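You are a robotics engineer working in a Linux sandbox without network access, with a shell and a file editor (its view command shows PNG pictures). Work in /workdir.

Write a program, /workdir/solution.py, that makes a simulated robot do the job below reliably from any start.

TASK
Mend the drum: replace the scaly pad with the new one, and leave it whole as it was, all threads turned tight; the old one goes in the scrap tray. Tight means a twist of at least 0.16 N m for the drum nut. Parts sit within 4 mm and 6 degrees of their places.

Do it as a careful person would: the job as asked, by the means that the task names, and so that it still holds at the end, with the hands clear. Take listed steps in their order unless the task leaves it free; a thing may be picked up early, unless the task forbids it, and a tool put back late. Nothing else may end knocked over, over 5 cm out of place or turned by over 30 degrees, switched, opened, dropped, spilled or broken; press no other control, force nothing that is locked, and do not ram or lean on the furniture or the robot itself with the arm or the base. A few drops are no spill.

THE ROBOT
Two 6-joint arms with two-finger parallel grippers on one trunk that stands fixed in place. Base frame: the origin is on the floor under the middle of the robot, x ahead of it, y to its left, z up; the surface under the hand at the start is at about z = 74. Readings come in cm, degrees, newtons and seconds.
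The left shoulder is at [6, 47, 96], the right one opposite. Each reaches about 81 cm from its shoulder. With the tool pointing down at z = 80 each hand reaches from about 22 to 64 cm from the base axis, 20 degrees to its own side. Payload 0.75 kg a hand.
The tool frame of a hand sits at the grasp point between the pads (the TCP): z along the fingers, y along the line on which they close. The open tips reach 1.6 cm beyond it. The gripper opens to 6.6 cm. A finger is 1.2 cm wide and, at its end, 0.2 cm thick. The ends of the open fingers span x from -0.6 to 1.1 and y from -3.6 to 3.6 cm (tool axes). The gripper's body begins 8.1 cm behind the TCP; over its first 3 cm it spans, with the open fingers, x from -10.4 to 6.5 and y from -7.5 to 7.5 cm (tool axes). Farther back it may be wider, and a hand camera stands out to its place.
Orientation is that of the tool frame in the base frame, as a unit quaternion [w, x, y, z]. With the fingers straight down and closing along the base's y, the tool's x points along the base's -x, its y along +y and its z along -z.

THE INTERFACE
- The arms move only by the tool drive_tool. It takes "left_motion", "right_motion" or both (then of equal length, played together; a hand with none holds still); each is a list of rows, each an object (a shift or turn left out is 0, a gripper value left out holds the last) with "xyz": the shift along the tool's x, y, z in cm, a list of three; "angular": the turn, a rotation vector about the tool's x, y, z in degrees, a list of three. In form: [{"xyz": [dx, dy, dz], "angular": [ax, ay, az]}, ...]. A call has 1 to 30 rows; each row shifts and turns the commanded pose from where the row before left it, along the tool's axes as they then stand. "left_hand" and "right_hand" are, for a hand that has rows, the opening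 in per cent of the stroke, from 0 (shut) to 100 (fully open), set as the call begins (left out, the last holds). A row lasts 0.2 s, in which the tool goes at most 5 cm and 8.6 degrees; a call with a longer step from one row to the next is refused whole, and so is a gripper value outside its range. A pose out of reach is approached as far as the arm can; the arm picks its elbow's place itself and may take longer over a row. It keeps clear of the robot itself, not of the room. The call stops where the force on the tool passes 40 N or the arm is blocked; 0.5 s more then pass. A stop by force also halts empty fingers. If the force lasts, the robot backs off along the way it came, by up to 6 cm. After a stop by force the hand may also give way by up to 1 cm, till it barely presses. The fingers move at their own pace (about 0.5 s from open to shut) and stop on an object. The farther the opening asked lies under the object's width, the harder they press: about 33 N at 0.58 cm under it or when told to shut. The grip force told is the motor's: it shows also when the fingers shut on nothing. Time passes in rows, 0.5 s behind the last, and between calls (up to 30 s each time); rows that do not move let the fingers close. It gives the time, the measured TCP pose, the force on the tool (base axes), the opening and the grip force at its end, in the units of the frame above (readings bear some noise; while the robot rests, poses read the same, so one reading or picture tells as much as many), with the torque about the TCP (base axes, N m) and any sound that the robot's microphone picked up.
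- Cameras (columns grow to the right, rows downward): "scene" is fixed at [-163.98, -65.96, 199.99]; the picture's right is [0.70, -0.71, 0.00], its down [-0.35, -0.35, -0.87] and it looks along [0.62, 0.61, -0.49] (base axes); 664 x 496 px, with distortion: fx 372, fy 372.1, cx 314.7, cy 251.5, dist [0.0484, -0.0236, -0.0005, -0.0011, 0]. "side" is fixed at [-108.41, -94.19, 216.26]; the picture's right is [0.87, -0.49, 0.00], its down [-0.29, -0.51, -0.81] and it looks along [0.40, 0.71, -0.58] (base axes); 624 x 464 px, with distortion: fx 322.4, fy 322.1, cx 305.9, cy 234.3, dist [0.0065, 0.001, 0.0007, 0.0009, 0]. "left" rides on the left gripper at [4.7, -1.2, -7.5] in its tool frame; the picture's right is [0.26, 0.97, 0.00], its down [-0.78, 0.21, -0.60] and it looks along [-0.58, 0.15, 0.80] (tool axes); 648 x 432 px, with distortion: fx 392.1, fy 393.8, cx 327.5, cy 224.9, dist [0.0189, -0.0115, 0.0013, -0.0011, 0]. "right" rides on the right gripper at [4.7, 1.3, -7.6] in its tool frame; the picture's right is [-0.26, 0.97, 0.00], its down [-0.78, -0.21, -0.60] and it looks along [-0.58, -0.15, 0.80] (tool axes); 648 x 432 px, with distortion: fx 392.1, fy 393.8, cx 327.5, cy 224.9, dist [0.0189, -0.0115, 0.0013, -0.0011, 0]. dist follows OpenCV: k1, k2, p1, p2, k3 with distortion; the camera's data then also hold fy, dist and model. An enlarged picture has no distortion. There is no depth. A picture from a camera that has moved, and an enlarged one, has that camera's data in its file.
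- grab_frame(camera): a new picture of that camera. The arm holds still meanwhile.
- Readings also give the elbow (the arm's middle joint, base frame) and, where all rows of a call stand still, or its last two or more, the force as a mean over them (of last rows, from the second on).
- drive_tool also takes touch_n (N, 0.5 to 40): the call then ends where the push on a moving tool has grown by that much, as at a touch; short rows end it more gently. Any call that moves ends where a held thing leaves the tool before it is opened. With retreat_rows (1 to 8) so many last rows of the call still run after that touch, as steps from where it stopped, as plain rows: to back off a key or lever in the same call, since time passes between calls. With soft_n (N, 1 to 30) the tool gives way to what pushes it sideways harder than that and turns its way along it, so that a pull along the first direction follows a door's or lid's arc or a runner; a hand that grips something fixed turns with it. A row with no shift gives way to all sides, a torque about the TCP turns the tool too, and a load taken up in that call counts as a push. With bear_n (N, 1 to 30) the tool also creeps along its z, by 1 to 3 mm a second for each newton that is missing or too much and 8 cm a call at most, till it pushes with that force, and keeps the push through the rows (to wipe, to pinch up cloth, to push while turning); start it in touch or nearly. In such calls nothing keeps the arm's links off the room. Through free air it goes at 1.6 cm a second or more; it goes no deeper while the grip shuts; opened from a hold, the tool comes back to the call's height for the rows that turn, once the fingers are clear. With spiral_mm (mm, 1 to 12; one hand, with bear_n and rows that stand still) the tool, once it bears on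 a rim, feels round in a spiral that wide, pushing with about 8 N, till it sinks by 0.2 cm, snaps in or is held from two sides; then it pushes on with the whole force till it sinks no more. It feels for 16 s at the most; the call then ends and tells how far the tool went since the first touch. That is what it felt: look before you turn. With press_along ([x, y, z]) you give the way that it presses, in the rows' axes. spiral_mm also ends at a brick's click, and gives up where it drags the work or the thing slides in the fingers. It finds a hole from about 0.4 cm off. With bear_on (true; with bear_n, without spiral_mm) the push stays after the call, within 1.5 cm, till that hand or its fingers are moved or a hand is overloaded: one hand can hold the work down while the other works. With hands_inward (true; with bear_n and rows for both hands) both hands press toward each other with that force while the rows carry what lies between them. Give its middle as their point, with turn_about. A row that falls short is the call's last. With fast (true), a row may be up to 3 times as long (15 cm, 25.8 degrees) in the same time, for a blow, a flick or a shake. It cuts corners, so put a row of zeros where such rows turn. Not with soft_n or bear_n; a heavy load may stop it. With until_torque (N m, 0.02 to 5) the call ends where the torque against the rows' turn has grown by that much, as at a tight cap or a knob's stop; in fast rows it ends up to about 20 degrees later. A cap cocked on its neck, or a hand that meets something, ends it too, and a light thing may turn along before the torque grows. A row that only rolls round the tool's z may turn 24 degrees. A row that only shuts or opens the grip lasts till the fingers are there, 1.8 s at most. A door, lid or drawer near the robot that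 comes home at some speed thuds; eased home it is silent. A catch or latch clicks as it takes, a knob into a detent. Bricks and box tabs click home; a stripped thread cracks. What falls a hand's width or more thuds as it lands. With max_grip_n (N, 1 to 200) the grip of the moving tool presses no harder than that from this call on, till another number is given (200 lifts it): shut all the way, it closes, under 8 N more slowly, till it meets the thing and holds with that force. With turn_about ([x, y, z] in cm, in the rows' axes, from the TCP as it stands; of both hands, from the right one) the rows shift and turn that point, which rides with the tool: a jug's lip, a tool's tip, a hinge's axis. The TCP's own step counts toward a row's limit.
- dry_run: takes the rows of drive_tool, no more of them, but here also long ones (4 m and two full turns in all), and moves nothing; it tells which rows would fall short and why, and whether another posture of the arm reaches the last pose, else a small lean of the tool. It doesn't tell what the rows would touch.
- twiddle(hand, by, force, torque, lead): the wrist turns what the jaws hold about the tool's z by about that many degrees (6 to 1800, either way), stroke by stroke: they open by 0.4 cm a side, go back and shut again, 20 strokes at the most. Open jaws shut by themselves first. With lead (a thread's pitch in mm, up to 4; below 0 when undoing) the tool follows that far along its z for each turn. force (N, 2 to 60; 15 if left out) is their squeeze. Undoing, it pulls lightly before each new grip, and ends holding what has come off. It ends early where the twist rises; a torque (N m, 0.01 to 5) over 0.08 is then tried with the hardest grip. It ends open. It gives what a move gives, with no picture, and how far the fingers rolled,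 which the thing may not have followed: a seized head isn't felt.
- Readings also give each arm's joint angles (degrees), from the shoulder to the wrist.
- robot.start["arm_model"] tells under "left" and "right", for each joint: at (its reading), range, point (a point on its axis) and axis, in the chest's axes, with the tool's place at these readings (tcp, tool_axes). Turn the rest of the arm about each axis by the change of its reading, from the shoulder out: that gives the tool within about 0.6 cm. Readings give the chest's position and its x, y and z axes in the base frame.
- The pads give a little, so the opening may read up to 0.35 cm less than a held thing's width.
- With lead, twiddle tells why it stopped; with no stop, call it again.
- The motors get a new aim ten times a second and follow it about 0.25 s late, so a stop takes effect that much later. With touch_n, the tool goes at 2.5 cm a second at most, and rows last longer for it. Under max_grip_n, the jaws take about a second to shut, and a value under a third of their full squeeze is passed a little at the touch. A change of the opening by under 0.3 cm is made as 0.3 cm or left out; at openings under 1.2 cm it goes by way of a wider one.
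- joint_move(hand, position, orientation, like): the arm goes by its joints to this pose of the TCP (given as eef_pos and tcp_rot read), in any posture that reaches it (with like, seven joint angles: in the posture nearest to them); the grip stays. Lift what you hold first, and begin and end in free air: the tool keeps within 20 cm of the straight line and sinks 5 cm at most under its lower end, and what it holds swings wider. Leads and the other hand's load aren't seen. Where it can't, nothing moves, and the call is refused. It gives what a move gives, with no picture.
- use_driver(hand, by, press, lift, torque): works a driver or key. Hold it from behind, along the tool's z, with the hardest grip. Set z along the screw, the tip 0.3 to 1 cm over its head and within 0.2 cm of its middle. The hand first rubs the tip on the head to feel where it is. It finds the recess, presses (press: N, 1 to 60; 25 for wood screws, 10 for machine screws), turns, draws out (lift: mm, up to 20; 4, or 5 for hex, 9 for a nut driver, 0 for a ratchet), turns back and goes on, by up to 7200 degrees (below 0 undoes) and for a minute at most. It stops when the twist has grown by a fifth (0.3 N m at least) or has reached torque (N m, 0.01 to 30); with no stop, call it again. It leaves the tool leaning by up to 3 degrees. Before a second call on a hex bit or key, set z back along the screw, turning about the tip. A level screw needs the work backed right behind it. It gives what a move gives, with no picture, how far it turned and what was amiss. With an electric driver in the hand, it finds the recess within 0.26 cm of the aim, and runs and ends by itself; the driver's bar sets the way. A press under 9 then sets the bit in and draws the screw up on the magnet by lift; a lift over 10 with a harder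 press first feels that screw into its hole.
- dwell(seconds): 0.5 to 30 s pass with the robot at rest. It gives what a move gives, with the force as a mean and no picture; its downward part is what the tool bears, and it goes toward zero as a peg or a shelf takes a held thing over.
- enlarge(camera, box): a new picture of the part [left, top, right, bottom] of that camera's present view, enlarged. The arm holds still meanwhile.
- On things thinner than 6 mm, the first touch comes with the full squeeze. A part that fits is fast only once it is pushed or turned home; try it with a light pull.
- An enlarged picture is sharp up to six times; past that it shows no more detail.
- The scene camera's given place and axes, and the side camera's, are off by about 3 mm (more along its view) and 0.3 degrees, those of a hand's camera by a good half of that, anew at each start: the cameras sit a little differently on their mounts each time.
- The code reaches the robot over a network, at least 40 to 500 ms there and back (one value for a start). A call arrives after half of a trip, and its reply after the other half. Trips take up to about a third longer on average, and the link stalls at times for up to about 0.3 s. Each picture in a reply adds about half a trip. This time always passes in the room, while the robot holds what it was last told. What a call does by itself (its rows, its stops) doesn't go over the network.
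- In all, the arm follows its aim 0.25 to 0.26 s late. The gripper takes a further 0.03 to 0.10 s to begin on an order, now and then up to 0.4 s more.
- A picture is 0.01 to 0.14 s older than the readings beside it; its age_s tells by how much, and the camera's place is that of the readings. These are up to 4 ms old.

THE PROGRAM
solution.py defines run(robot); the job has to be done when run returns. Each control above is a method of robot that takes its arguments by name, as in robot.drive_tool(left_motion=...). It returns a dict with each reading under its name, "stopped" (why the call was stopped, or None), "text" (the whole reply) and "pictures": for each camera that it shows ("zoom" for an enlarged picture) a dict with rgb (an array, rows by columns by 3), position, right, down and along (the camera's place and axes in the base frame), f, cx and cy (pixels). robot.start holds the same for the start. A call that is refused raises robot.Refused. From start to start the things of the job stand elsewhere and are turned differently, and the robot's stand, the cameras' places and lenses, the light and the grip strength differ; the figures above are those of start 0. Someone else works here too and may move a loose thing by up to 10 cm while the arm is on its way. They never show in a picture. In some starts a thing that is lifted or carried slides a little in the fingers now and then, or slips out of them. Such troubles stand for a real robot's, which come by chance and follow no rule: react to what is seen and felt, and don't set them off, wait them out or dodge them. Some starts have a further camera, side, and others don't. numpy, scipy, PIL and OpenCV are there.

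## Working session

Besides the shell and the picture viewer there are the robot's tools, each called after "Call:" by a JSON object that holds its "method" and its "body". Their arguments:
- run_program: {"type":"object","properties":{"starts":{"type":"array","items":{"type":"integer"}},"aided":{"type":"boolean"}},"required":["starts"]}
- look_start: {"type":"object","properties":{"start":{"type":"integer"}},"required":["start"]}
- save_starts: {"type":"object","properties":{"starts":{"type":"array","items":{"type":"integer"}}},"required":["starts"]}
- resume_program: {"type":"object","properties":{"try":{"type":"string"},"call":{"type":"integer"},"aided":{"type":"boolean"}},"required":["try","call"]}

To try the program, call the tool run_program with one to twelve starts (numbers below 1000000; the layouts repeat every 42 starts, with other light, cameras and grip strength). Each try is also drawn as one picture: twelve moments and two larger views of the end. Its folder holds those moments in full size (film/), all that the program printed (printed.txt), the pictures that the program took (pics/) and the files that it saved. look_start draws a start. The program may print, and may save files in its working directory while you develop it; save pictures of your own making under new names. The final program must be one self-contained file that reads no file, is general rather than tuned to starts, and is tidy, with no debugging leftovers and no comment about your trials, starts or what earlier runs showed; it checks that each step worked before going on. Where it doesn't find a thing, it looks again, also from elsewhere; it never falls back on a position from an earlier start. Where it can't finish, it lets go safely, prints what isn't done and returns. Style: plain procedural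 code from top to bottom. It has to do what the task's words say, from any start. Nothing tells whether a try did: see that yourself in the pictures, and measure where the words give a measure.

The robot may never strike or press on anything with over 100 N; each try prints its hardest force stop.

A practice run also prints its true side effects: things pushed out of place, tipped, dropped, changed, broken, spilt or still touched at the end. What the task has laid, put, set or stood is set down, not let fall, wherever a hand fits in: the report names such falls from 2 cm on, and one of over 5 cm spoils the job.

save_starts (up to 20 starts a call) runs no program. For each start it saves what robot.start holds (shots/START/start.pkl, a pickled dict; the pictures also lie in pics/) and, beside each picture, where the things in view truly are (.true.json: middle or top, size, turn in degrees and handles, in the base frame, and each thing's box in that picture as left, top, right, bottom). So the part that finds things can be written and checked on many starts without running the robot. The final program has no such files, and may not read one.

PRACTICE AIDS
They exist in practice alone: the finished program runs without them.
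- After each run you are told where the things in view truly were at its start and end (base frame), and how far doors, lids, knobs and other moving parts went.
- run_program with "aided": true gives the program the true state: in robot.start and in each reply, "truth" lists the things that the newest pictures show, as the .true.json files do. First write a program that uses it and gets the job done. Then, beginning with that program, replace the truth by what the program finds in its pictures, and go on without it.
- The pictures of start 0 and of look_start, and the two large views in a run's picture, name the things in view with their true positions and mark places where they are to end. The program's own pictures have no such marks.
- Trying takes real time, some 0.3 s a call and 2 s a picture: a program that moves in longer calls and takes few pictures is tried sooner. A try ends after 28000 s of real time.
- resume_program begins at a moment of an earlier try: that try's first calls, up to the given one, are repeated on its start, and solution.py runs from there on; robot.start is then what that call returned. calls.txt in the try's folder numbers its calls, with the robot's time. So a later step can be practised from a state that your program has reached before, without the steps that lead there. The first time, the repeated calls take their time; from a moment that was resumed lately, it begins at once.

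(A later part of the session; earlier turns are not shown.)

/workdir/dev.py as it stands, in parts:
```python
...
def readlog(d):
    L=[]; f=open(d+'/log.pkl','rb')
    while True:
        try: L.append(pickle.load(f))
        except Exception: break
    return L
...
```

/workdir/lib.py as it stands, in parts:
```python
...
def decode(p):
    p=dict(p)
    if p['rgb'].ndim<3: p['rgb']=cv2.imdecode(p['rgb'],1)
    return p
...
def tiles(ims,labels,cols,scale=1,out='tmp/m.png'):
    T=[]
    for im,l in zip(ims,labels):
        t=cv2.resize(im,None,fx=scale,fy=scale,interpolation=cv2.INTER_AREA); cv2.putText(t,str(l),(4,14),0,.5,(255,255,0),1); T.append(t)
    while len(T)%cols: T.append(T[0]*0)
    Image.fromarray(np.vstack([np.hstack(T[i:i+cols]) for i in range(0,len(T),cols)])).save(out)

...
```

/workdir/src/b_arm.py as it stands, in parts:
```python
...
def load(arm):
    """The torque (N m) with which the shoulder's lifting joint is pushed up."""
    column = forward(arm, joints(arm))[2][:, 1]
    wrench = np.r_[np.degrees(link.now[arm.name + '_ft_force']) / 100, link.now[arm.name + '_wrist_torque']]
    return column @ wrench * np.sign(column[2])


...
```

Call:
{"method": "run_program", "body": {"starts": [72,75,76,77,78,79,80,81,84,85,86,87], "aided": true}}

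```text
start 72: the program ran to its end; ended at 1150 s after 745 calls; force stops 0; side effects: none; picture: runs/055_start72/film.png
truly, at the start (base frame, cm): new pad middle [40.6, 21.8, 81.2], turned 179.0 degrees; end wheel middle [41.5, 4.0, 90.0], turned -90.0 degrees; thrust collar middle [41.5, 4.0, 91.9], turned -90.0 degrees; drum nut middle [41.5, 4.0, 93.1], turned -90.0 degrees; axle bush middle [41.5, 4.0, 95.0], turned -90.0 degrees; scaly pad middle [41.5, 4.0, 83.4], turned -90.0 degrees; scrap top [41.0, -22.5, 75.6], turned -90.0 degrees; drum cage middle [41.5, 4.0, 85.5], turned -90.0 degrees; scrap tray middle [41.0, -22.5, 76.9], turned -90.0 degrees; drum kit board middle [37.0, 4.0, 75.5], turned -90.0 degrees
truly, at the end (base frame, cm): new pad middle [41.5, 3.9, 83.4], turned -178.0 degrees; end wheel middle [41.5, 4.0, 90.0], turned -85.0 degrees; drum nut middle [41.5, 4.0, 93.1], turned 19.0 degrees; axle bush middle [41.5, 4.0, 95.0], turned -93.0 degrees; scaly pad middle [41.5, -22.4, 81.6], turned -91.0 degrees; scrap top [41.0, -22.5, 75.6], turned -90.0 degrees; scrap tray middle [41.0, -22.5, 76.9], turned -90.0 degrees; drum cage middle [41.5, 4.0, 85.5], turned -92.0 degrees; drum leaflet middle [69.8, -27.0, 87.3], turned -90.0 degrees
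The drum is mended.
calls 745 clock 1149.7 cpu 14

start 75: the program ran to its end; ended at 490 s after 323 calls; force stops 0; side effects: none; picture: runs/055_start75/film.png
truly, at the start (base frame, cm): new pad middle [36.3, 15.1, 81.2], turned 105.0 degrees; end wheel middle [36.5, -6.0, 90.0], turned -90.0 degrees; thrust collar middle [36.5, -6.0, 91.9], turned -90.0 degrees; drum nut middle [36.5, -6.0, 93.1], turned -90.0 degrees; axle bush middle [36.5, -6.0, 95.0], turned -90.0 degrees; scaly pad middle [36.5, -6.0, 83.4], turned -90.0 degrees; scrap top [36.0, -32.5, 75.6], turned -90.0 degrees; drum cage middle [36.5, -6.0, 85.5], turned -90.0 degrees; drum kit board middle [32.0, -6.0, 75.5], turned -90.0 degrees; scrap tray middle [36.0, -32.5, 76.9], turned -90.0 degrees
truly, at the end (base frame, cm): new pad middle [36.3, 15.1, 81.2], turned 105.0 degrees; end wheel middle [36.5, -5.9, 90.0], turned -88.0 degrees; axle bush middle [30.7, -65.7, 74.9], turned -179.0 degrees; scaly pad middle [36.5, -6.0, 83.4], turned -88.0 degrees; scrap top [36.0, -32.5, 75.6], turned -90.0 degrees; scrap tray middle [36.0, -32.5, 76.9], turned -90.0 degrees; drum cage middle [36.5, -6.0, 85.5], turned -87.0 degrees; drum leaflet middle [66.4, -29.9, 87.3], turned -80.0 degrees
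Mishap: the drum nut slipped out of the fingers
Mishap: the drum nut was not found
Mishap: the drum nut was not found
Mishap: the drum nut was not found
Mishap: the drum nut was not found
Stopped, as the drum nut was not found.
Not done: take off the drum nut; take off the thrust collar; take off the end wheel; put the scaly pad into the tray; fit the new pad; put back the end wheel; put back the thrust collar; put back the drum nut; tighten the drum nut; put back the axle bush
calls 323 clock 489.4 cpu 11

start 76: the program ran to its end; ended at 996 s after 691 calls; force stops 0; side effects: none; picture: runs/055_start76/film.png
truly, at the start (base frame, cm): new pad middle [43.8, 23.7, 81.2], turned 56.0 degrees; end wheel middle [36.5, -1.0, 90.0], turned -90.0 degrees; thrust collar middle [36.5, -1.0, 91.9], turned -90.0 degrees; drum nut middle [36.5, -1.0, 93.1], turned -90.0 degrees; axle bush middle [36.5, -1.0, 95.0], turned -90.0 degrees; scaly pad middle [36.5, -1.0, 83.4], turned -90.0 degrees; scrap top [36.0, -27.5, 75.6], turned -90.0 degrees; drum cage middle [36.5, -1.0, 85.5], turned -90.0 degrees; scrap tray middle [36.0, -27.5, 76.9], turned -90.0 degrees; drum kit board middle [32.0, -1.0, 75.5], turned -90.0 degrees; drum leaflet middle [64.2, -31.6, 87.3], turned -98.0 degrees
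truly, at the end (base frame, cm): new pad middle [36.4, -1.1, 83.4], turned 50.0 degrees; end wheel middle [36.5, -1.0, 90.0], turned -97.0 degrees; thrust collar middle [36.5, -1.0, 91.9], turned -124.0 degrees; drum nut middle [36.5, -1.0, 93.1], turned -32.0 degrees; axle bush middle [36.5, -1.0, 95.0], turned -67.0 degrees; scaly pad middle [36.4, -27.9, 81.6], turned -88.0 degrees; scrap top [36.0, -27.5, 75.6], turned -90.0 degrees; scrap tray middle [36.0, -27.5, 76.9], turned -90.0 degrees; drum leaflet middle [64.2, -31.6, 87.3], turned -98.0 degrees
The drum is mended.
calls 691 clock 996.0 cpu 14

start 77: the program ran to its end; ended at 1115 s after 722 calls; force stops 0; side effects: none; picture: runs/055_start77/film.png
truly, at the start (base frame, cm): new pad middle [33.9, 37.5, 81.2], turned 37.0 degrees; end wheel middle [36.5, 9.0, 90.0], turned -90.0 degrees; thrust collar middle [36.5, 9.0, 91.9], turned -90.0 degrees; drum nut middle [36.5, 9.0, 93.1], turned -90.0 degrees; axle bush middle [36.5, 9.0, 95.0], turned -90.0 degrees; scaly pad middle [36.5, 9.0, 83.4], turned -90.0 degrees; scrap top [36.0, -17.5, 75.6], turned -90.0 degrees; drum cage middle [36.5, 9.0, 85.5], turned -90.0 degrees; scrap tray middle [36.0, -17.5, 76.9], turned -90.0 degrees; drum kit board middle [32.0, 9.0, 75.5], turned -90.0 degrees
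truly, at the end (base frame, cm): new pad middle [36.6, 8.9, 83.4], turned 33.0 degrees; end wheel middle [36.5, 8.9, 90.0], turned -78.0 degrees; thrust collar middle [36.4, 9.0, 91.9], turned -89.0 degrees; drum nut middle [36.5, 9.0, 93.1], turned 19.0 degrees; axle bush middle [36.5, 9.0, 95.0], turned -93.0 degrees; scaly pad middle [36.3, -17.4, 81.6], turned -87.0 degrees; scrap top [36.0, -17.5, 75.6], turned -90.0 degrees; scrap tray middle [36.0, -17.5, 76.9], turned -90.0 degrees; drum cage middle [36.5, 9.0, 85.5], turned -92.0 degrees; drum kit board middle [32.0, 9.0, 75.5], turned -90.0 degrees
Mishap: the end wheel slipped out of the fingers
The drum is mended.
calls 722 clock 1115.1 cpu 15

start 78: the program ran to its end; ended at 1124 s after 826 calls; force stops 0; side effects: none; picture: runs/055_start78/film.png
truly, at the start (base frame, cm): new pad middle [37.0, 29.6, 81.2], turned 82.0 degrees; end wheel middle [36.5, -1.0, 90.0], turned -90.0 degrees; thrust collar middle [36.5, -1.0, 91.9], turned -90.0 degrees; drum nut middle [36.5, -1.0, 93.1], turned -90.0 degrees; axle bush middle [36.5, -1.0, 95.0], turned -90.0 degrees; scaly pad middle [36.5, -1.0, 83.4], turned -90.0 degrees; scrap top [36.0, -27.5, 75.6], turned -90.0 degrees; drum cage middle [36.5, -1.0, 85.5], turned -90.0 degrees; scrap tray middle [36.0, -27.5, 76.9], turned -90.0 degrees; drum kit board middle [32.0, -1.0, 75.5], turned -90.0 degrees
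truly, at the end (base frame, cm): new pad middle [36.6, -0.9, 83.4], turned 80.0 degrees; end wheel middle [36.5, -0.9, 90.0], turned -95.0 degrees; drum nut middle [36.5, -1.0, 93.1], turned 10.0 degrees; axle bush middle [36.5, -1.0, 95.0], turned -117.0 degrees; scaly pad middle [36.1, -27.4, 81.6], turned -92.0 degrees; scrap top [36.0, -27.5, 75.6], turned -90.0 degrees; scrap tray middle [36.0, -27.5, 76.9], turned -90.0 degrees; drum leaflet middle [67.4, -27.3, 87.3], turned -105.0 degrees
The drum is mended.
calls 826 clock 1123.7 cpu 18

start 79: the program ran to its end; ended at 1181 s after 758 calls; force stops 0; side effects: none; picture: runs/055_start79/film.png
truly, at the start (base frame, cm): new pad middle [51.4, 28.7, 81.2], turned -165.0 degrees; end wheel middle [41.5, 4.0, 90.0], turned -90.0 degrees; drum nut middle [41.5, 4.0, 93.1], turned -90.0 degrees; axle bush middle [41.5, 4.0, 95.0], turned -90.0 degrees; scaly pad middle [41.5, 4.0, 83.4], turned -90.0 degrees; scrap top [41.0, -22.5, 75.6], turned -90.0 degrees; drum cage middle [41.5, 4.0, 85.5], turned -90.0 degrees; drum kit board middle [37.0, 4.0, 75.5], turned -90.0 degrees; scrap tray middle [41.0, -22.5, 76.9], turned -90.0 degrees
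truly, at the end (base frame, cm): new pad middle [41.7, 3.9, 83.4], turned -168.0 degrees; end wheel middle [41.6, 4.0, 90.0], turned -84.0 degrees; thrust collar middle [41.5, 4.0, 91.9], turned -103.0 degrees; drum nut middle [41.5, 4.0, 93.1], turned 3.0 degrees; axle bush middle [41.5, 4.0, 95.0], turned -92.0 degrees; scaly pad middle [41.5, -23.1, 81.6], turned -88.0 degrees; scrap top [41.0, -22.5, 75.6], turned -90.0 degrees; scrap tray middle [41.0, -22.5, 76.9], turned -90.0 degrees; drum cage middle [41.5, 4.0, 85.5], turned -92.0 degrees
Mishap: the thrust collar slipped out of the fingers
The drum is mended.
calls 758 clock 1180.4 cpu 17

start 80: the program ran to its end; ended at 942 s after 703 calls; force stops 0; side effects: none; picture: runs/055_start80/film.png
truly, at the start (base frame, cm): new pad middle [36.5, 14.0, 81.2], turned -132.0 degrees; end wheel middle [36.5, -6.0, 90.0], turned -90.0 degrees; thrust collar middle [36.5, -6.0, 91.9], turned -90.0 degrees; drum nut middle [36.5, -6.0, 93.1], turned -90.0 degrees; scaly pad middle [36.5, -6.0, 83.4], turned -90.0 degrees; scrap top [36.0, -32.5, 75.6], turned -90.0 degrees; drum cage middle [36.5, -6.0, 85.5], turned -90.0 degrees; scrap tray middle [36.0, -32.5, 76.9], turned -90.0 degrees; drum kit board middle [32.0, -6.0, 75.5], turned -90.0 degrees
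truly, at the end (base frame, cm): new pad middle [36.5, -6.0, 83.4], turned -138.0 degrees; end wheel middle [36.5, -6.0, 90.0], turned -99.0 degrees; drum nut middle [36.5, -6.0, 93.1], turned 30.0 degrees; scaly pad middle [35.9, -32.5, 81.6], turned -90.0 degrees; scrap top [36.0, -32.5, 75.6], turned -90.0 degrees; scrap tray middle [36.0, -32.5, 76.9], turned -90.0 degrees; drum leaflet middle [68.3, -33.5, 87.3], turned -104.0 degrees; drum cage middle [36.5, -6.0, 85.5], turned -92.0 degrees
The drum is mended.
calls 703 clock 942.2 cpu 14

start 81: the program ran to its end; ended at 1099 s after 755 calls; force stops 0; side effects: none; picture: runs/055_start81/film.png
truly, at the start (base frame, cm): new pad middle [37.9, 23.4, 81.2], turned 66.0 degrees; end wheel middle [36.5, 4.0, 90.0], turned -90.0 degrees; drum nut middle [36.5, 4.0, 93.1], turned -90.0 degrees; axle bush middle [36.5, 4.0, 95.0], turned -90.0 degrees; scaly pad middle [36.5, 4.0, 83.4], turned -90.0 degrees; scrap top [36.0, -22.5, 75.6], turned -90.0 degrees; drum cage middle [36.5, 4.0, 85.5], turned -90.0 degrees; drum kit board middle [32.0, 4.0, 75.5], turned -90.0 degrees; scrap tray middle [36.0, -22.5, 76.9], turned -90.0 degrees
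truly, at the end (base frame, cm): new pad middle [36.5, 4.0, 83.4], turned 66.0 degrees; end wheel middle [36.5, 3.9, 90.0], turned -81.0 degrees; thrust collar middle [36.5, 4.0, 91.9], turned -88.0 degrees; drum nut middle [36.5, 4.0, 93.1], turned 125.0 degrees; axle bush middle [36.5, 4.0, 95.0], turned -92.0 degrees; scaly pad middle [36.1, -23.5, 81.6], turned -91.0 degrees; scrap top [36.0, -22.5, 75.6], turned -90.0 degrees; drum leaflet middle [59.3, -30.4, 87.3], turned -90.0 degrees; scrap tray middle [36.0, -22.5, 76.9], turned -90.0 degrees; drum cage middle [36.5, 4.0, 85.5], turned -92.0 degrees
Mishap: the drum nut slipped out of the fingers
Mishap: the drum nut slipped out of the fingers
The drum is mended.
calls 755 clock 1099.2 cpu 16

start 84: the program ran to its end; ended at 962 s after 695 calls; force stops 0; side effects: none; picture: runs/055_start84/film.png
truly, at the start (base frame, cm): new pad middle [49.1, 24.1, 81.2], turned -151.0 degrees; end wheel middle [41.5, -6.0, 90.0], turned -90.0 degrees; scaly pad middle [41.5, -6.0, 83.4], turned -90.0 degrees; scrap top [41.0, -32.5, 75.6], turned -90.0 degrees; drum cage middle [41.5, -6.0, 85.5], turned -90.0 degrees; drum kit board middle [37.0, -6.0, 75.5], turned -90.0 degrees; scrap tray middle [41.0, -32.5, 76.9], turned -90.0 degrees
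truly, at the end (base frame, cm): new pad middle [41.5, -6.0, 83.4], turned -156.0 degrees; end wheel middle [41.5, -6.0, 90.0], turned -90.0 degrees; scaly pad middle [40.9, -32.6, 81.6], turned -86.0 degrees; scrap top [41.0, -32.5, 75.6], turned -90.0 degrees; scrap tray middle [41.0, -32.5, 76.9], turned -90.0 degrees; drum cage middle [41.5, -6.0, 85.5], turned -92.0 degrees; drum leaflet middle [70.1, -36.6, 87.3], turned -104.0 degrees
The drum is mended.
calls 695 clock 962.4 cpu 14

start 85: the program ran to its end; ended at 888 s after 690 calls; force stops 0; side effects: none; picture: runs/055_start85/film.png
truly, at the start (base frame, cm): new pad middle [35.4, 11.8, 81.2], turned -90.0 degrees; end wheel middle [36.5, -6.0, 90.0], turned -90.0 degrees; thrust collar middle [36.5, -6.0, 91.9], turned -90.0 degrees; scaly pad middle [36.5, -6.0, 83.4], turned -90.0 degrees; scrap top [36.0, -32.5, 75.6], turned -90.0 degrees; drum cage middle [36.5, -6.0, 85.5], turned -90.0 degrees; scrap tray middle [36.0, -32.5, 76.9], turned -90.0 degrees; drum kit board middle [32.0, -6.0, 75.5], turned -90.0 degrees; drum leaflet middle [66.0, -37.0, 87.3], turned -74.0 degrees
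truly, at the end (base frame, cm): new pad middle [36.4, -6.1, 83.4], turned -95.0 degrees; end wheel middle [36.5, -6.0, 90.0], turned -91.0 degrees; thrust collar middle [36.5, -6.0, 91.9], turned -93.0 degrees; scaly pad middle [35.6, -32.3, 81.6], turned -89.0 degrees; scrap top [36.0, -32.5, 75.6], turned -90.0 degrees; scrap tray middle [36.0, -32.5, 76.9], turned -90.0 degrees; drum leaflet middle [66.0, -37.0, 87.3], turned -74.0 degrees; drum cage middle [36.5, -6.0, 85.5], turned -92.0 degrees
The drum is mended.
calls 690 clock 888.2 cpu 14

start 86: the program ran to its end; ended at 1066 s after 675 calls; force stops 0; side effects: none; picture: runs/055_start86/film.png
truly, at the start (base frame, cm): new pad middle [31.6, 13.1, 81.2], turned -7.0 degrees; end wheel middle [36.5, -6.0, 90.0], turned -90.0 degrees; thrust collar middle [36.5, -6.0, 91.9], turned -90.0 degrees; drum nut middle [36.5, -6.0, 93.1], turned -90.0 degrees; axle bush middle [36.5, -6.0, 95.0], turned -90.0 degrees; scaly pad middle [36.5, -6.0, 83.4], turned -90.0 degrees; scrap top [36.0, -32.5, 75.6], turned -90.0 degrees; drum cage middle [36.5, -6.0, 85.5], turned -90.0 degrees; drum kit board middle [32.0, -6.0, 75.5], turned -90.0 degrees; scrap tray middle [36.0, -32.5, 76.9], turned -90.0 degrees
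truly, at the end (base frame, cm): new pad middle [36.5, -6.1, 83.4], turned -8.0 degrees; end wheel middle [36.5, -6.1, 90.0], turned -89.0 degrees; scaly pad middle [36.1, -32.5, 81.6], turned -90.0 degrees; scrap top [36.0, -32.5, 75.6], turned -90.0 degrees; scrap tray middle [36.0, -32.5, 76.9], turned -90.0 degrees; drum leaflet middle [66.0, -36.0, 87.3], turned -99.0 degrees; drum cage middle [36.5, -6.0, 85.5], turned -92.0 degrees
The drum is mended.
calls 675 clock 1065.6 cpu 14

start 87: the program ran to its end; ended at 977 s after 736 calls; force stops 0; side effects: none; picture: runs/055_start87/film.png
truly, at the start (base frame, cm): new pad middle [41.5, 21.0, 81.2], turned -139.0 degrees; end wheel middle [41.5, 4.0, 90.0], turned -90.0 degrees; thrust collar middle [41.5, 4.0, 91.9], turned -90.0 degrees; drum nut middle [41.5, 4.0, 93.1], turned -90.0 degrees; scaly pad middle [41.5, 4.0, 83.4], turned -90.0 degrees; scrap top [41.0, -22.5, 75.6], turned -90.0 degrees; drum cage middle [41.5, 4.0, 85.5], turned -90.0 degrees; drum kit board middle [37.0, 4.0, 75.5], turned -90.0 degrees; scrap tray middle [41.0, -22.5, 76.9], turned -90.0 degrees
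truly, at the end (base frame, cm): new pad middle [41.4, 4.0, 83.4], turned -143.0 degrees; end wheel middle [41.4, 4.0, 90.0], turned -87.0 degrees; thrust collar middle [41.4, 4.0, 91.9], turned -103.0 degrees; drum nut middle [41.5, 4.0, 93.1], turned -105.0 degrees; axle bush middle [41.5, 4.0, 95.0], turned -95.0 degrees; scaly pad middle [41.4, -22.7, 81.6], turned -91.0 degrees; scrap top [41.0, -22.5, 75.6], turned -90.0 degrees; scrap tray middle [41.0, -22.5, 76.9], turned -90.0 degrees; drum cage middle [41.5, 4.0, 85.5], turned -92.0 degrees
Mishap: the drum nut slipped out of the fingers
The drum is mended.
calls 736 clock 976.6 cpu 15
```

```bash
cd /workdir && python3 ev.py 055; n=$(grep -n "slipped" runs/055_start75/notes.txt | head -1 | cut -d: -f1); sed -n "$((n-25)),$((n+50))p" runs/055_start75/notes.txt | cut -c1-210
```

```text
055_start72 SLIDE new pad 351 [0.36 0.94 0.87] tilt 8 3 ['slip_on', 'slide', 'settle']
055_start75 DROP drum nut 169 [36.2 -6.2 99.6] [ 18.8 -20.3  75.9] tilt 0 ['park', 'set_down', 'travel'] stopped in row 5 (right hand): the held thing left the tool; the commanded pose is now the measured one
055_start75 LEFT 169 ['park', 'set_down', 'travel']
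055_start77 DROP end wheel 363 [48.9 59.6 75.4] [48.8 59.8 75.4] tilt 0 ['mount', 'pick_up', 'travel'] stopped in row 4 (left hand): the held thing left the tool; the commanded pose is now the measured one
055_start77 LEFT 363 ['mount', 'pick_up', 'travel']
055_start78 JUMP axle bush 450 -> 625 [ 34.2 -52.9  74.9] [ 27.2 -51.7  74.9] tilt 0 tcp dist 7.3 -> 35.5 ['examine', 'travel']
055_start78 SLIDE axle bush 648 [ 0.44 -0.21 -0.06] tilt 0 35 ['pick_up', 'rescue', 'travel']
055_start78 SLIDE axle bush 650 [-0.24  0.28 -0.04] tilt 26 0 ['pick_up', 'rescue', 'travel']
055_start79 SLIDE new pad 343 [-0.05  0.66  1.02] tilt 6 3 ['slip_on', 'slide', 'settle']
055_start79 DROP thrust collar 449 [38.3 48.7 78.7] [38.  48.6 74.5] tilt 0 ['put_on', 'thread_on', 'travel'] stopped in row 8 (left hand): the held thing left the tool; the commanded pose is now the measured one
055_start79 LEFT 449 ['put_on', 'thread_on', 'travel']
055_start79 JUMP drum nut 499 -> 501 [34.9 62.3 74.7] [28.8 65.2 74.7] tilt 0 tcp dist 6.6 -> 27.6 ['hunt', 'travel']
055_start80 JUMP lid screw 210 -> 210 [ 39.5 -39.5  34.5] [ 39.5 -34.5  34.5] tilt 0 tcp dist 44.3 -> 44.3 ['set_down', 'travel']
055_start80 JUMP lid screw 210 -> 211 [ 39.5 -34.5  34.5] [ 39.5 -39.5  34.5] tilt 0 tcp dist 45.8 -> 45.7 ['set_down', 'dive']
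055_start80 JUMP lid screw 211 -> 211 [ 39.5 -39.5  34.5] [ 39.5 -34.5  34.5] tilt 0 tcp dist 44.2 -> 44.2 ['set_down', 'dive']
055_start80 JUMP lid screw 211 -> 212 [ 39.5 -34.5  34.5] [ 39.5 -39.5  34.5] tilt 0 tcp dist 45.7 -> 45.4 ['set_down', 'dive']
055_start80 JUMP lid screw 212 -> 212 [ 39.5 -39.5  34.5] [ 39.5 -34.5  34.5] tilt 0 tcp dist 43.9 -> 43.9 ['set_down', 'dive']
055_start80 JUMP lid screw 212 -> 213 [ 39.5 -34.5  34.5] [ 39.5 -39.5  34.5] tilt 0 tcp dist 45.4 -> 45.4 ['set_down', 'dive']
055_start80 JUMP lid screw 213 -> 213 [ 39.5 -39.5  34.5] [ 39.5 -34.5  34.5] tilt 0 tcp dist 43.8 -> 43.8 ['set_down', 'dive']
055_start80 JUMP lid screw 213 -> 214 [ 39.5 -34.5  34.5] [ 39.5 -39.5  34.5] tilt 0 tcp dist 45.4 -> 45.3 ['set_down', 'dive']
055_start80 JUMP lid screw 214 -> 214 [ 39.5 -39.5  34.5] [ 39.5 -34.5  34.5] tilt 0 tcp dist 43.7 -> 43.7 ['set_down', 'dive']
055_start80 JUMP lid screw 214 -> 215 [ 39.5 -34.5  34.5] [ 39.5 -39.5  34.5] tilt 0 tcp dist 45.3 -> 45.0 ['set_down', 'dive']
055_start80 JUMP lid screw 215 -> 215 [ 39.5 -39.5  34.5] [ 39.5 -34.5  34.5] tilt 0 tcp dist 43.4 -> 43.4 ['set_down', 'dive']
055_start80 JUMP lid screw 215 -> 216 [ 39.5 -34.5  34.5] [ 39.5 -39.5  34.5] tilt 0 tcp dist 45.0 -> 44.9 ['set_down', 'dive']
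055_start81 DROP drum nut 167 [36.5  4.  95.3] [36.5  4.  93.9] tilt 0 ['lift_off', 'slide', 'travel'] stopped in row 2 (left hand): the held thing left the tool; the commanded pose is now the measured one
055_start81 LEFT 167 ['lift_off', 'slide', 'travel']
055_start81 DROP drum nut 184 [36.5  4.1 93.9] [36.5  3.5 94. ] tilt 2 ['park', 'unscrew', 'roll'] stopped in row 6 (left hand): the held thing left the tool; the commanded pose is now the measured one
055_start81 LEFT 184 ['park', 'unscrew', 'roll']
055_start81 SLIDE new pad 395 [0.26 0.96 1.32] tilt 9 5 ['slip_on', 'slide', 'settle']
055_start87 DROP drum nut 156 [41.5  4.  93.9] [41.4  3.6 94. ] tilt 1 ['park', 'unscrew', 'roll'] stopped in row 5 (left hand): the held thing left the tool; the commanded pose is now the measured one
055_start87 LEFT 156 ['park', 'unscrew', 'roll']
055_start87 SLIDE new pad 365 [0.1  1.04 1.4 ] tilt 7 6 ['slip_on', 'slide', 'settle']
 156  260.1  hover  -> None (1) 
 156  260.1  > pinch [right,drum nut,[37.26 -6.04 93.25],M,M]
 159  264.6   settle [right,[37.29 -6.01 95.33],M,0.08,0.12,8] -> True (3) miss [-0.02 -0.05 -0.04] [0.  0.2 0. ]
 160  266.1   grip [right,0] -> 2.88 (1) 33.30
 160  266.1  pinch  -> None (4) 
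 160  266.1  > lift_off [right]
 160  266.1   > slide [right,[37.24 -6.04 96.51],M]
 161  267.5    travel [right,[37.24 -6.04 96.51],M,0.70] -> True (1) miss [0.09 0.13 0.06] [ 0.1  0.  -0. ]
 163  270.2    settle [right,[37.24 -6.04 96.51],M,0.15,0.50,2] -> False (2) miss [-0.07 -0.16 -0.24] [-0.6  0.4  0. ]
 163  270.2   slide  -> True (3) 
 164  270.2    refit [_,drum nut,[37.16 -6.2  94.25],M,[0.30,0.08,0.20,0.15,0.15,10],[[0.15 0.2  0.34],[0.18 0.24 0.05],[ 0.21  0.27 -0.25],[ 0.24  0.31 -0.54],[-0.03 -0.04  0.3 ],[0. 0. 0.],[ 0.03  0.04 -0.3 ]
 164  270.2   see_held [right,_] -> None (0) [ 0.17 -0.03  2.24] [-9.9 -0.1]
 164  270.2   locate [_,end wheel,[37.26 -6.04 88.65],1.50,[1,1,0.50,2,2,10],_] -> <[37.31 -5.98 88.66] t[ 0.  -0.2] seen 0.52 sup 0.95> (0) end wheel [36.4, -6.0, 90.0] t0
 164  270.2   > slide [right,[37.24 -6.04 98.64],M]
 165  272.1    travel [right,[37.24 -6.04 97.46],M,0.70] -> True (1) miss [-0.11  0.01  0.17] [ 0.3  0.1 -0. ]
 165  272.1    settle [right,[37.24 -6.04 97.46],M,0.15,0.50,2] -> True (0) miss [-0.11  0.01  0.17] [ 0.3  0.1 -0. ]
 166  273.2    travel [right,[37.24 -6.04 98.64],M,0.70] -> True (1) miss [0.11 0.07 0.35] [ 0.1 -0.4 -0. ]
 166  273.2    settle [right,[37.24 -6.04 98.64],M,0.15,0.50,2] -> True (0) miss [0.11 0.07 0.35] [ 0.1 -0.4 -0. ]
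 166  273.2   slide  -> True (2) 
 167  274.2   travel [right,[ 37.1   -6.2  101.34],M,3.00] -> True (1) miss [-0.05 -0.06 -0.3 ] [-0.1  0.2  0.1]
 168  274.2    refit [_,drum nut,[37.21 -6.1  98.8 ],M,[0.30,0.08,0.20,0.15,0.15,10],[[0.15 0.19 0.35],[0.18 0.24 0.05],[ 0.21  0.28 -0.24],[ 0.24  0.32 -0.54],[-0.03 -0.04  0.3 ],[0. 0. 0.],[ 0.03  0.04 -0.3 ]
 168  274.2   see_held [right,_] -> None (0) [ 0.18 -0.03  2.24] [-10.   -0.1]
 168  274.2  lift_off  -> None (8) 
 168  274.2  > set_down [right]
 169  274.2    !! ['heard: thud', 'stopped in row 5 (right hand): the held thing left the tool; the commanded pose is now the measured one']
 169  276.9   x travel Trouble('the drum nut slipped out of the fingers')
 169  276.9  x set_down Trouble('the drum nut slipped out of the fingers')
 169  276.9 x park Trouble('the drum nut slipped out of the fingers')
 169  276.9 > free_hand [right]
 170  277.8  travel [right,[ 36.94 -19.47 102.  ],M,2.00] -> True (1) miss [-0.03  0.01 -0.19] [-0.1  0.2 -0. ]
 170  277.8 free_hand  -> None (1) 
 170  277.8 > park [right,drum nut]
 170  277.8  > choose_places [right,[end wheel,thrust collar,drum nut]]
 171  281.4   travel [right,[ 32.84 -59.67 104.12],M,3.00] -> True (1) miss [ 0.01 -0.02 -0.42] [ 1.7 -0.  -0.2]
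 173  283.5   travel [right,[ 35.69 -47.66 104.12],M,3.00] -> True (1) miss [ 0.1   0.22 -0.19] [-0.5  0.1  0.2]
 174  283.5  choose_places  -> None (4) 
 174  283.5  > pick_up [right,drum nut]
 174  283.5   > hunt [right,drum nut]
 175  286.5    travel [right,[ 30.17 -21.29 105.12],M,3.00] -> True (1) miss [-0.13 -0.09 -0.36] [-1.2 -0.2  0. ]
 177  288.4    travel [right,[ 40.96 -20.26 105.12],M,3.00] -> True (1) miss [ 0.26 -0.31 -0.13] [-0.1  0.  -0.5]
 179  291.2    travel [right,[ 19.74 -22.73 105.12],M,3.00] -> True (1) miss [-0.26 -0.02  0.33] [ 0.3 -0.5  0.5]
 180  291.2    > examine [right,drum nut,[ 20.14 -20.38  75.  ],[74.00,75.20]]
 181  293.1     travel [right,[ 11.58 -29.45 104.44],M,3.00] -> True (1) miss [ 0.12  0.07 -0.04] [ 0.5 -0.5 -0.1]
 183  293.1    examine  -> None (3) 
 184  296.5    travel [right,[ 30.58 -11.42 105.12],M,3.00] -> True (1) miss [-0.05  0.15 -0.66] [-0.9  0.9  0. ]
 185  296.5    > examine [right,drum nut,[ 47.31 -13.2   75.  ],[74.00,75.20]]
 186  298.3     travel [right,[ 35.9  -18.26 104.44],M,3.00] -> True (1) miss [ 0.09 -0.25  0.07] [ 0.1 -0.1 -0.4]
 188  298.3    examine  -> None (3) 
 189  300.8    travel [right,[ 29.91 -30.61 105.12],M,3.00] -> True (1) miss [-0.   -0.02  0.23] [ 0.7 -0.1  0.2]
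 191  303.6    travel [right,[ 40.96 -12.08 103.11],M,3.00] -> True (1) miss [-0.09  0.16 -0.67] [-1.   0.3  0.4]
 193  307.3    travel [right,[ 14.8  -34.6  105.12],M,3.00] -> True (1) miss [-0.07 -0.12 -0.05] [ 1.3 -0.9  0. ]
 195  310.6    travel [right,[ 45.4  -31.44 105.12],M,3.00] -> True (1) miss [ 0.01 -0.09 -0.83] [-0.3  1.1 -0.3]
 197  314.2    travel [right,[ 16.43 -11.08 105.12],M,3.00] -> True (1) miss [-0.18  0.08 -0.29] [-1.  -0.8  0.2]
 199  317.8    travel [right,[ 47.8  -21.66 103.73],M,3.00] -> True (1) miss [ 0.26 -0.27 -0.41] [ 0.6  1.1 -0.2]
 201  321.5    travel [right,[ 10.07 -24.53 105.12],M,3.00] -> True (1) miss [-0.08  0.1   0.09] [ 0.1 -1.4  0.4]
 203  324.4    travel [right,[ 28.52  -5.09 103.73],M,3.00] -> True (1) miss [ 0.08 -0.35 -0.81] [-0.8  0.7 -0.4]
 205  328.0    travel [right,[ 30.19 -39.38 105.12],M,3.00] -> True (1) miss [-0.26  0.12  0.16] [ 1.2 -0.3  0.2]
 206  328.0   x hunt Trouble('the drum nut was not found')
 206  328.0  x pick_up Trouble('the drum nut was not found')
 206  328.0 x park Trouble('the drum nut was not found')
 206  328.0 > free_hand [right]
 207  329.7  grip [right,7.57] -> 6.57 (1) 0.00
 208  330.7  travel [right,[ 29.87 -39.31 105.28],M,2.00] -> True (1) miss [-0.01 -0.01 -0.01] [-0.1  0.1  0. ]
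 208  330.7 free_hand  -> None (2) 
 208  330.7 > park [right,drum nut]
 208  330.7  > choose_places [right,[end wheel,thrust collar,drum nut]]
 209  333.0   travel [right,[ 32.84 -59.67 104.12],M,3.00] -> True (1) miss [ 0.28  0.29 -0.29] [ 0.6  0.6 -0.4]
 211  335.1   travel [right,[ 35.69 -47.66 104.12],M,3.00] -> True (1) miss [-0.09  0.07  0.04] [-0.1  0.2  0.5]
 212  335.1  choose_places  -> None (4) 
 212  335.1  > pick_up [right,drum nut]
 212  335.1   > hunt [right,drum nut]
 213  338.1    travel [right,[ 30.17 -21.29 105.12],M,3.00] -> True (1) miss [ 0.06 -0.06 -0.63] [-1.2 -0.7 -0.2]
 215  340.0    travel [right,[ 40.96 -20.26 105.12],M,3.00] -> True (1) miss [ 0.26 -0.17 -0.16] [-0.   0.5 -0.5]
 217  342.7    travel [right,[ 19.74 -22.73 105.12],M,3.00] -> True (1) miss [-0.19 -0.06  0.3 ] [ 0.4 -0.8  0.2]
 218  342.7    > examine [right,drum nut,[ 20.14 -20.08  75.  ],[74.00,75.20]]
 219  344.7     travel [right,[ 11.62 -29.2  104.44],M,3.00] -> True (1) miss [-0.15 -0.29  0.1 ] [-0.  -0.4  0.1]
```

```bash
cd /workdir && python3 - <<'EOF'
from lib import *
L=readlog('runs/055_start75'); ims=[];lab=[]
for n,name,k,r in L:
    if n in (176,180,182,183,198,202) and r.get('pictures'):
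        p=decode(list(r['pictures'].values())[0]); ims.append(cv2.resize(np.uint8(255*(p['rgb']/255.)**.7),(648,432))); lab.append(n)
tiles(ims,lab,2,1)
EOF
```

```text
(no output)
```

View /workdir/tmp/m.png

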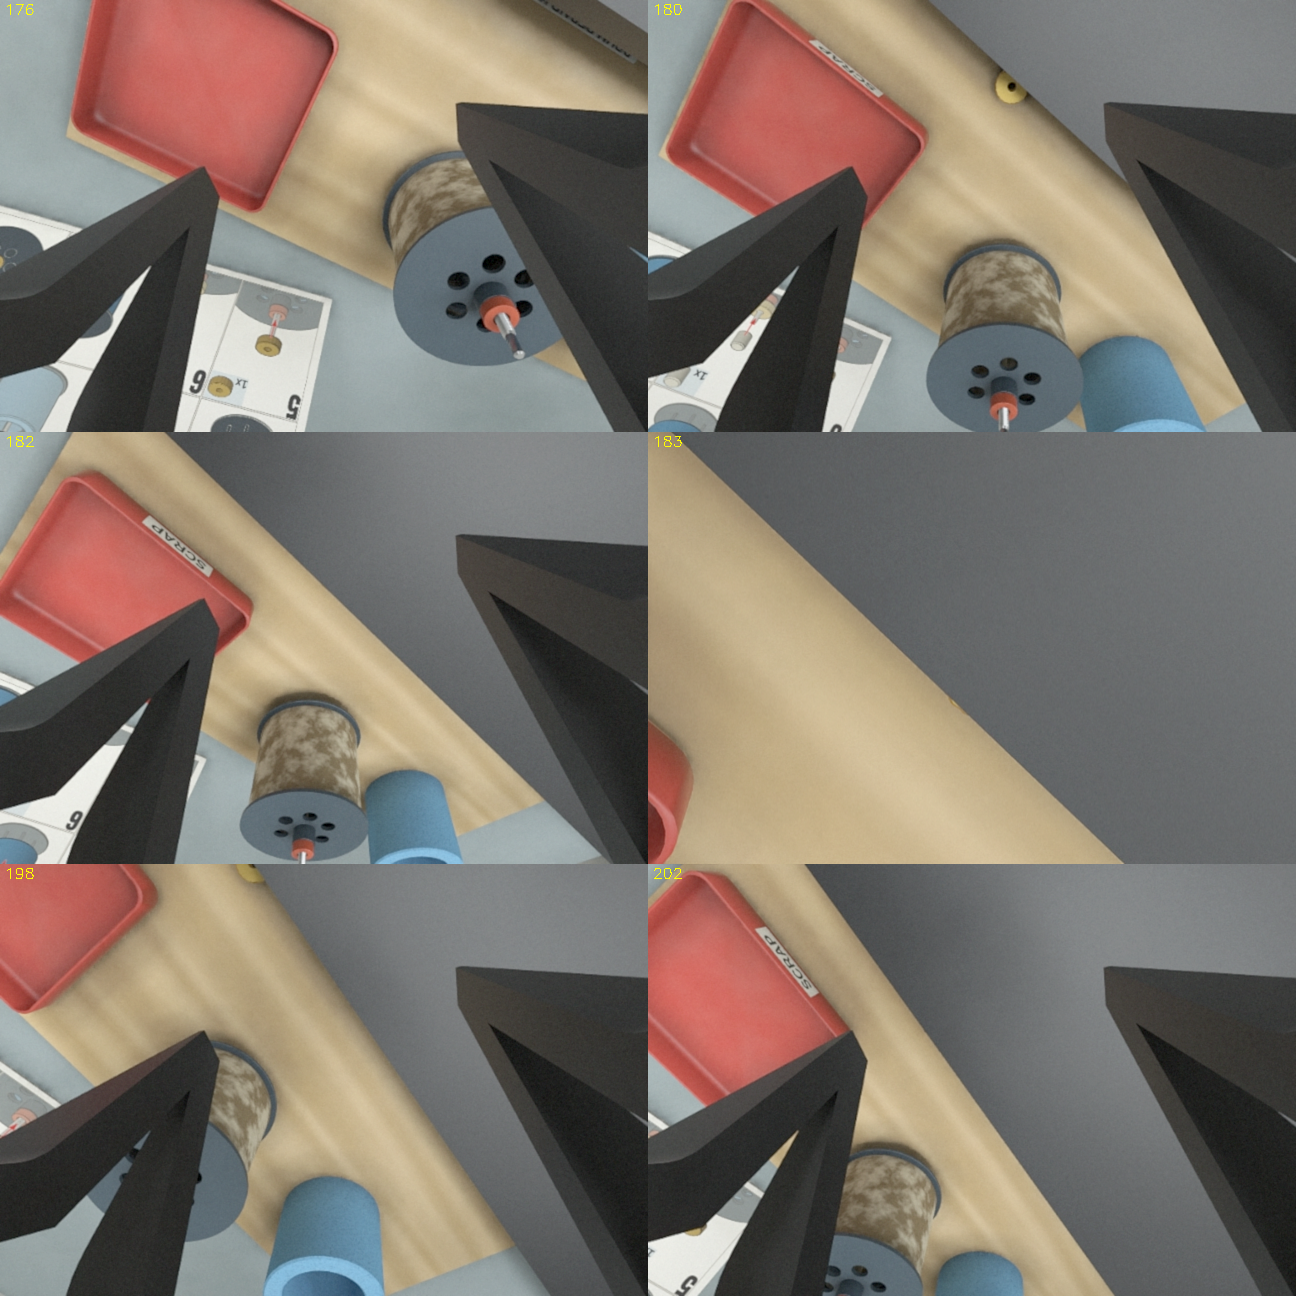

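```bash
cd /workdir && cat inj2.py; echo ------; cat exp2.py | tail -20; echo -----; cat mk.sh; cat exp_tools.py | head -40; python3 - <<'EOF'
from lib import *
L=readlog('runs/055_start75')
for n,name,k,r in L:
    if n in (176,180,182) : 
        p=list(r['pictures'].values())[0]; print(n,p['position'],p['along'])
EOF
```

```text
PLAN = []
_drive = drive
def drive(arm, rows, opening=None, **options):
    if not hasattr(link, 'rng'):
        link.rng = np.random.default_rng(int(link.robot.start['pictures']['scene']['rgb'].sum()) + SEED)
        PLAN.extend(link.rng.choice(CHOICE, COUNT, replace=False))
    for name in PLAN:
        part, phase = {'old': (OLD_PAD, 'stand_pad'), 'new': (PAD, 'slip_on'), 'bush': (BUSH, 'thread_on'), 'nut': (NUT, 'thread_on'), 'collar': (COLLAR, 'thread_on'), 'wheel': (WHEEL, 'thread_on'),
                       'bush1': (BUSH, 'set_down'), 'nut1': (NUT, 'set_down'), 'collar1': (COLLAR, 'set_down'), 'wheel1': (WHEEL, 'set_down')}[name]
        if arm.holds and arm.holds.part is part and phase in STACK and len(rows) > 7 and held_foot(arm)[2] > 95 and abs(pose(arm)[1][2] @ rows[3]['xyz']) < 1:
            PLAN.remove(name); k = int(link.rng.integers(1, len(rows) - 1)); M, H = arm.name + '_motion', arm.name + '_hand'
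            link.robot.drive_tool(**{M: rows[:k]}); link.robot.drive_tool(**{M: rows[k:k + 3], H: 55.})
            link.now = link.robot.drive_tool(**{M: [{}] * 4, H: 0., 'max_grip_n': 200})
            t = link.robot.truth.get(part.name, {})
            print('INJECT', name, '%d/%d' % (k, len(rows)), 'call', link.robot.n, t.get('centre'), t.get('tilt')); note('INJECT', name)
            rows = [{}]
            break
    return _drive(arm, rows, opening, **options)
------
TRACE_ENTER = ['calibrate', 'choose_places', 'seek', 'find_tray', 'nut_rise', 'see_on_axle', 'pinch', 'lift_off', 'set_down', 'pick_up', 'thread_on', 'put_on', 'hold_down', 'pull_bush', 'unscrew', 'tighten', 'press_home', 'pinch_pad', 'scrap_pad', 'fit_pad', 'hover', 'turn_tight', 'let_go', 'slide', 'park', 'mount', 'free_hand', 'hunt', 'examine', 'rescue', 'see_pad', 'raise_pad', 'stand_pad', 'slip_on', 'other_grip']
SEED, COUNT, CHOICE = 1, 2, ['old','new']
PLAN = []
_drive = drive
def drive(arm, rows, opening=None, **options):
    if not hasattr(link, 'rng'):
        link.rng = np.random.default_rng(int(link.robot.start['pictures']['scene']['rgb'].sum()) + SEED)
        PLAN.extend(link.rng.choice(CHOICE, COUNT, replace=False))
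    for name in PLAN:
        part, phase = {'old': (OLD_PAD, 'stand_pad'), 'new': (PAD, 'slip_on'), 'bush': (BUSH, 'thread_on'), 'nut': (NUT, 'thread_on'), 'collar': (COLLAR, 'thread_on'), 'wheel': (WHEEL, 'thread_on'),
                       'bush1': (BUSH, 'set_down'), 'nut1': (NUT, 'set_down'), 'collar1': (COLLAR, 'set_down'), 'wheel1': (WHEEL, 'set_down')}[name]
        if arm.holds and arm.holds.part is part and phase in STACK and len(rows) > 7 and held_foot(arm)[2] > 95 and abs(pose(arm)[1][2] @ rows[3]['xyz']) < 1:
            PLAN.remove(name); k = int(link.rng.integers(1, len(rows) - 1)); M, H = arm.name + '_motion', arm.name + '_hand'
            link.robot.drive_tool(**{M: rows[:k]}); link.robot.drive_tool(**{M: rows[k:k + 3], H: 55.})
            link.now = link.robot.drive_tool(**{M: [{}] * 4, H: 0., 'max_grip_n': 200})
            t = link.robot.truth.get(part.name, {})
            print('INJECT', name, '%d/%d' % (k, len(rows)), 'call', link.robot.n, t.get('centre'), t.get('tilt')); note('INJECT', name)
            rows = [{}]
            break
    return _drive(arm, rows, opening, **options)
-----
#!/bin/bash
cd /workdir; cat src/[a-y]_*.py > sol.py; cat sol.py ${1:-exp.py} dev_tail.py > solution.py; python3 -m pyflakes sol.py 2>/dev/null; python3 -c "import ast;ast.parse(open('solution.py').read())"
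TRACE_ENTER = ['calibrate', 'choose_places', 'seek', 'find_tray', 'nut_rise', 'see_on_axle', 'pinch', 'lift_off', 'set_down', 'pick_up', 'thread_on', 'put_on', 'hold_down', 'pull_bush', 'unscrew', 'tighten', 'press_home', 'pinch_pad', 'scrap_pad', 'fit_pad', 'hover', 'turn_tight', 'let_go', 'slide', 'park', 'mount', 'free_hand', 'hunt', 'examine', 'rescue', 'see_pad', 'raise_pad', 'stand_pad', 'slip_on', 'other_grip']
176 [ 26.35 -22.69 113.26] [ 0.42  0.11 -0.9 ]
180 [ 16.22 -25.17 113.85] [ 0.39  0.23 -0.89]
182 [  8.31 -33.56 112.02] [ 0.42  0.41 -0.81]
```

```bash
cd /workdir && cat > tmp/slips.py <<'EOF'
import sys, glob, pickle, numpy as np
np.set_printoptions(precision=1, suppress=True)
def recs(d):
    f=open(d+'/log.pkl','rb')
    while True:
        try: yield pickle.load(f)
        except EOFError: return
for run in sys.argv[1:]:
  for d in sorted(glob.glob('runs/%s_start*'%run)):
    g={}; T={}; pend=None; tg={}; dist={}; prev=None
    for n,name,k,r in recs(d):
        old=dict(T)
        for t in r.get('truth') or []: T[t['name']]=t
        if name!='drive_tool': continue
        h='left' if 'left_motion' in k else 'right'
        if k.get(h+'_hand')==0 and r[h+'_opening']>.5: g[h]=np.array(r[h+'_eef_pos']); tg[h]=r['clock']
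        if pend:
            nm=pend; print('  lands', np.array(T[nm]['centre']), 't',T[nm]['tilt']); pend=None
        if 'left the tool' in (r.get('stopped') or ''):
            p=np.array(r[h+'_eef_pos']); nm=min(['drum nut','thrust collar','axle bush','end wheel','new pad','scaly pad'], key=lambda q: np.linalg.norm(np.array(old[q]['centre'])-prev[h+'_eef_pos']) if q in old else 99)
            print('%-13s %4d %-14s %-24s tool %s moved %s t %.0f'%(d[5:], n, nm, '/'.join(r['where'][-3:-1]), p, p-g[h], r['clock']-tg[h]), end=''); pend=nm
        prev=r
EOF
python3 tmp/slips.py 036 042 046 049 054 055
```

```text
036_start11    452 drum nut       put_on/thread_on         tool [ 36.1 -60.2  95.2] moved [ 0.2 -0.2 19.4] t 4  lands [ 56.5 -46.3  75.5] t 90
036_start23    162 drum nut       park/unscrew             tool [42.7  4.6 94.9] moved [1.2 1.5 0.2] t 2  lands [41.5  4.  93.9] t 0
036_start23    377 end wheel      mount/pick_up            tool [49.9 56.8 81.2] moved [-0.1 -0.   3.7] t 2  lands [49.7 57.1 75.4] t 0
036_start26    140 drum nut       park/unscrew             tool [47.6 10.8 94.9] moved [1.1 1.6 0.2] t 2  lands [46.5  9.  93.9] t 0
036_start27    368 end wheel      mount/pick_up            tool [50. 54. 81.] moved [0.1 0.  3.6] t 2  lands [49.9 54.1 75.4] t 0
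036_start28    145 drum nut       park/unscrew             tool [36.6 -1.5 95.3] moved [ 0.6 -0.9  0.1] t 3  lands [36.6 -0.8 93.9] t 0
036_start30    144 drum nut       park/unscrew             tool [42.9  5.6 94.7] moved [1.4 1.5 0.1] t 3  lands [41.5  4.  93.9] t 0
036_start32    196 thrust collar  park/set_down            tool [ 39.4 -51.8  79.9] moved [  2.9 -46.6 -13.5] t 12  lands [ 39.2 -52.   74.5] t 0
042_start145   248 end wheel      park/set_down            tool [49. 57. 91.] moved [ 7.4 52.5 -0.8] t 14  lands [49.1 57.7 75.4] t 0
042_start145   378 end wheel      mount/pick_up            tool [48.5 57.  80.7] moved [ 0.1 -0.1  3.5] t 2  lands [48.6 56.9 75.4] t 0
042_start33    402 thrust collar  put_on/thread_on         tool [ 37.8 -51.2  95.3] moved [-0.  -0.6 19.5] t 5  lands [ 37.7 -51.3  74.5] t 0
042_start35    318 new pad        slip_on/slide            tool [39.2 11.9 97.3] moved [ 11.  -30.8  10.1] t 25  lands [35.5 22.5 82.3] t 11
042_start36    662 axle bush      put_on/thread_on         tool [ 33.1 -51.2 101.8] moved [ 0.2  1.2 25.7] t 5  lands [ 25.5 -47.3  74.9] t 90
042_start37    211 thrust collar  park/set_down            tool [38.6 48.9 84.8] moved [-3.  44.7 -8.5] t 11  lands [38.4 48.8 74.5] t 0
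046_start26    446 drum nut       put_on/thread_on         tool [ 31.5  67.4 101.8] moved [-0.2  0.  25.9] t 4  lands [31.5 67.7 74.7] t 0
046_start35    310 new pad        fit_pad/raise_pad        tool [ 37.6  41.7 112.1] moved [ 0.2 -0.  25.2] t 10  lands [34.7 37.3 81.2] t 0
046_start47    273 scaly pad      raise_pad/slide          tool [40.5 -4.6 92.7] moved [0.  0.2 3.3] t 4  lands [36.4 -1.  83.4] t 0
046_start47    292 scaly pad      raise_pad/slide          tool [40.8 -4.9 92.6] moved [0.2 0.  3.2] t 5  lands [36.4 -1.1 83.4] t 0
046_start47    311 scaly pad      raise_pad/slide          tool [40.8 -5.1 96.7] moved [ 0.3 -0.1  7.4] t 9  lands [36.4 -1.  83.4] t 0
049_start61    264 end wheel      park/set_down            tool [49.4 56.1 79.3] moved [  7.9  51.8 -12.5] t 18  lands [49.3 55.7 75.4] t 0
049_start61    457 thrust collar  put_on/thread_on         tool [ 38.1  48.2 102.2] moved [ 0.2 -1.6 26.5] t 5  lands [37.7 49.4 74.5] t 0
049_start63    402 thrust collar  put_on/thread_on         tool [ 38.3  48.2 101.9] moved [-0.  -0.4 25.9] t 5  lands [38.2 48.5 74.5] t 0
049_start65    484 drum nut       mount/pick_up            tool [43.5 51.3 80.2] moved [0.3 0.3 4.3] t 2  lands [43.2 50.6 74.7] t 0
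049_start66    237 thrust collar  park/set_down            tool [36.  59.2 80.3] moved [ -5.7  54.3 -13.2] t 15  lands [35.8 58.8 74.5] t 0
054_start72    168 drum nut       park/unscrew             tool [42.5  5.3 94.9] moved [0.9 1.3 0.1] t 3  lands [41.7  3.8 93.9] t 0
054_start72    363 new pad        slip_on/slide            tool [45.5  7.9 99. ] moved [  1.4 -17.6  12. ] t 26  lands [41.5  3.8 83.4] t 0
055_start75    169 drum nut       park/set_down            tool [ 36.5 -19.9 101.5] moved [ -0.2 -13.4   6.3] t 11  lands [ 18.8 -20.3  75.9] t 0
055_start77    363 end wheel      mount/pick_up            tool [49.1 59.7 81.6] moved [ 0.1 -0.   4.1] t 2  lands [48.8 59.8 75.4] t 0
055_start79    449 thrust collar  put_on/thread_on         tool [ 38.1  48.7 100.1] moved [-0.  -0.1 24.3] t 5  lands [38.  48.6 74.5] t 0
055_start81    167 drum nut       lift_off/slide           tool [36.5  4.6 98.3] moved [0.  0.  2.8] t 3  lands [36.5  4.  93.9] t 0
055_start81    184 drum nut       park/unscrew             tool [37.9  5.9 95.2] moved [1.3 1.3 0.2] t 2  lands [36.5  4.  93.9] t 0
055_start87    156 drum nut       park/unscrew             tool [42.9  5.6 94.8] moved [1.4 1.5 0. ] t 2  lands [41.5  4.  93.9] t 0
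```

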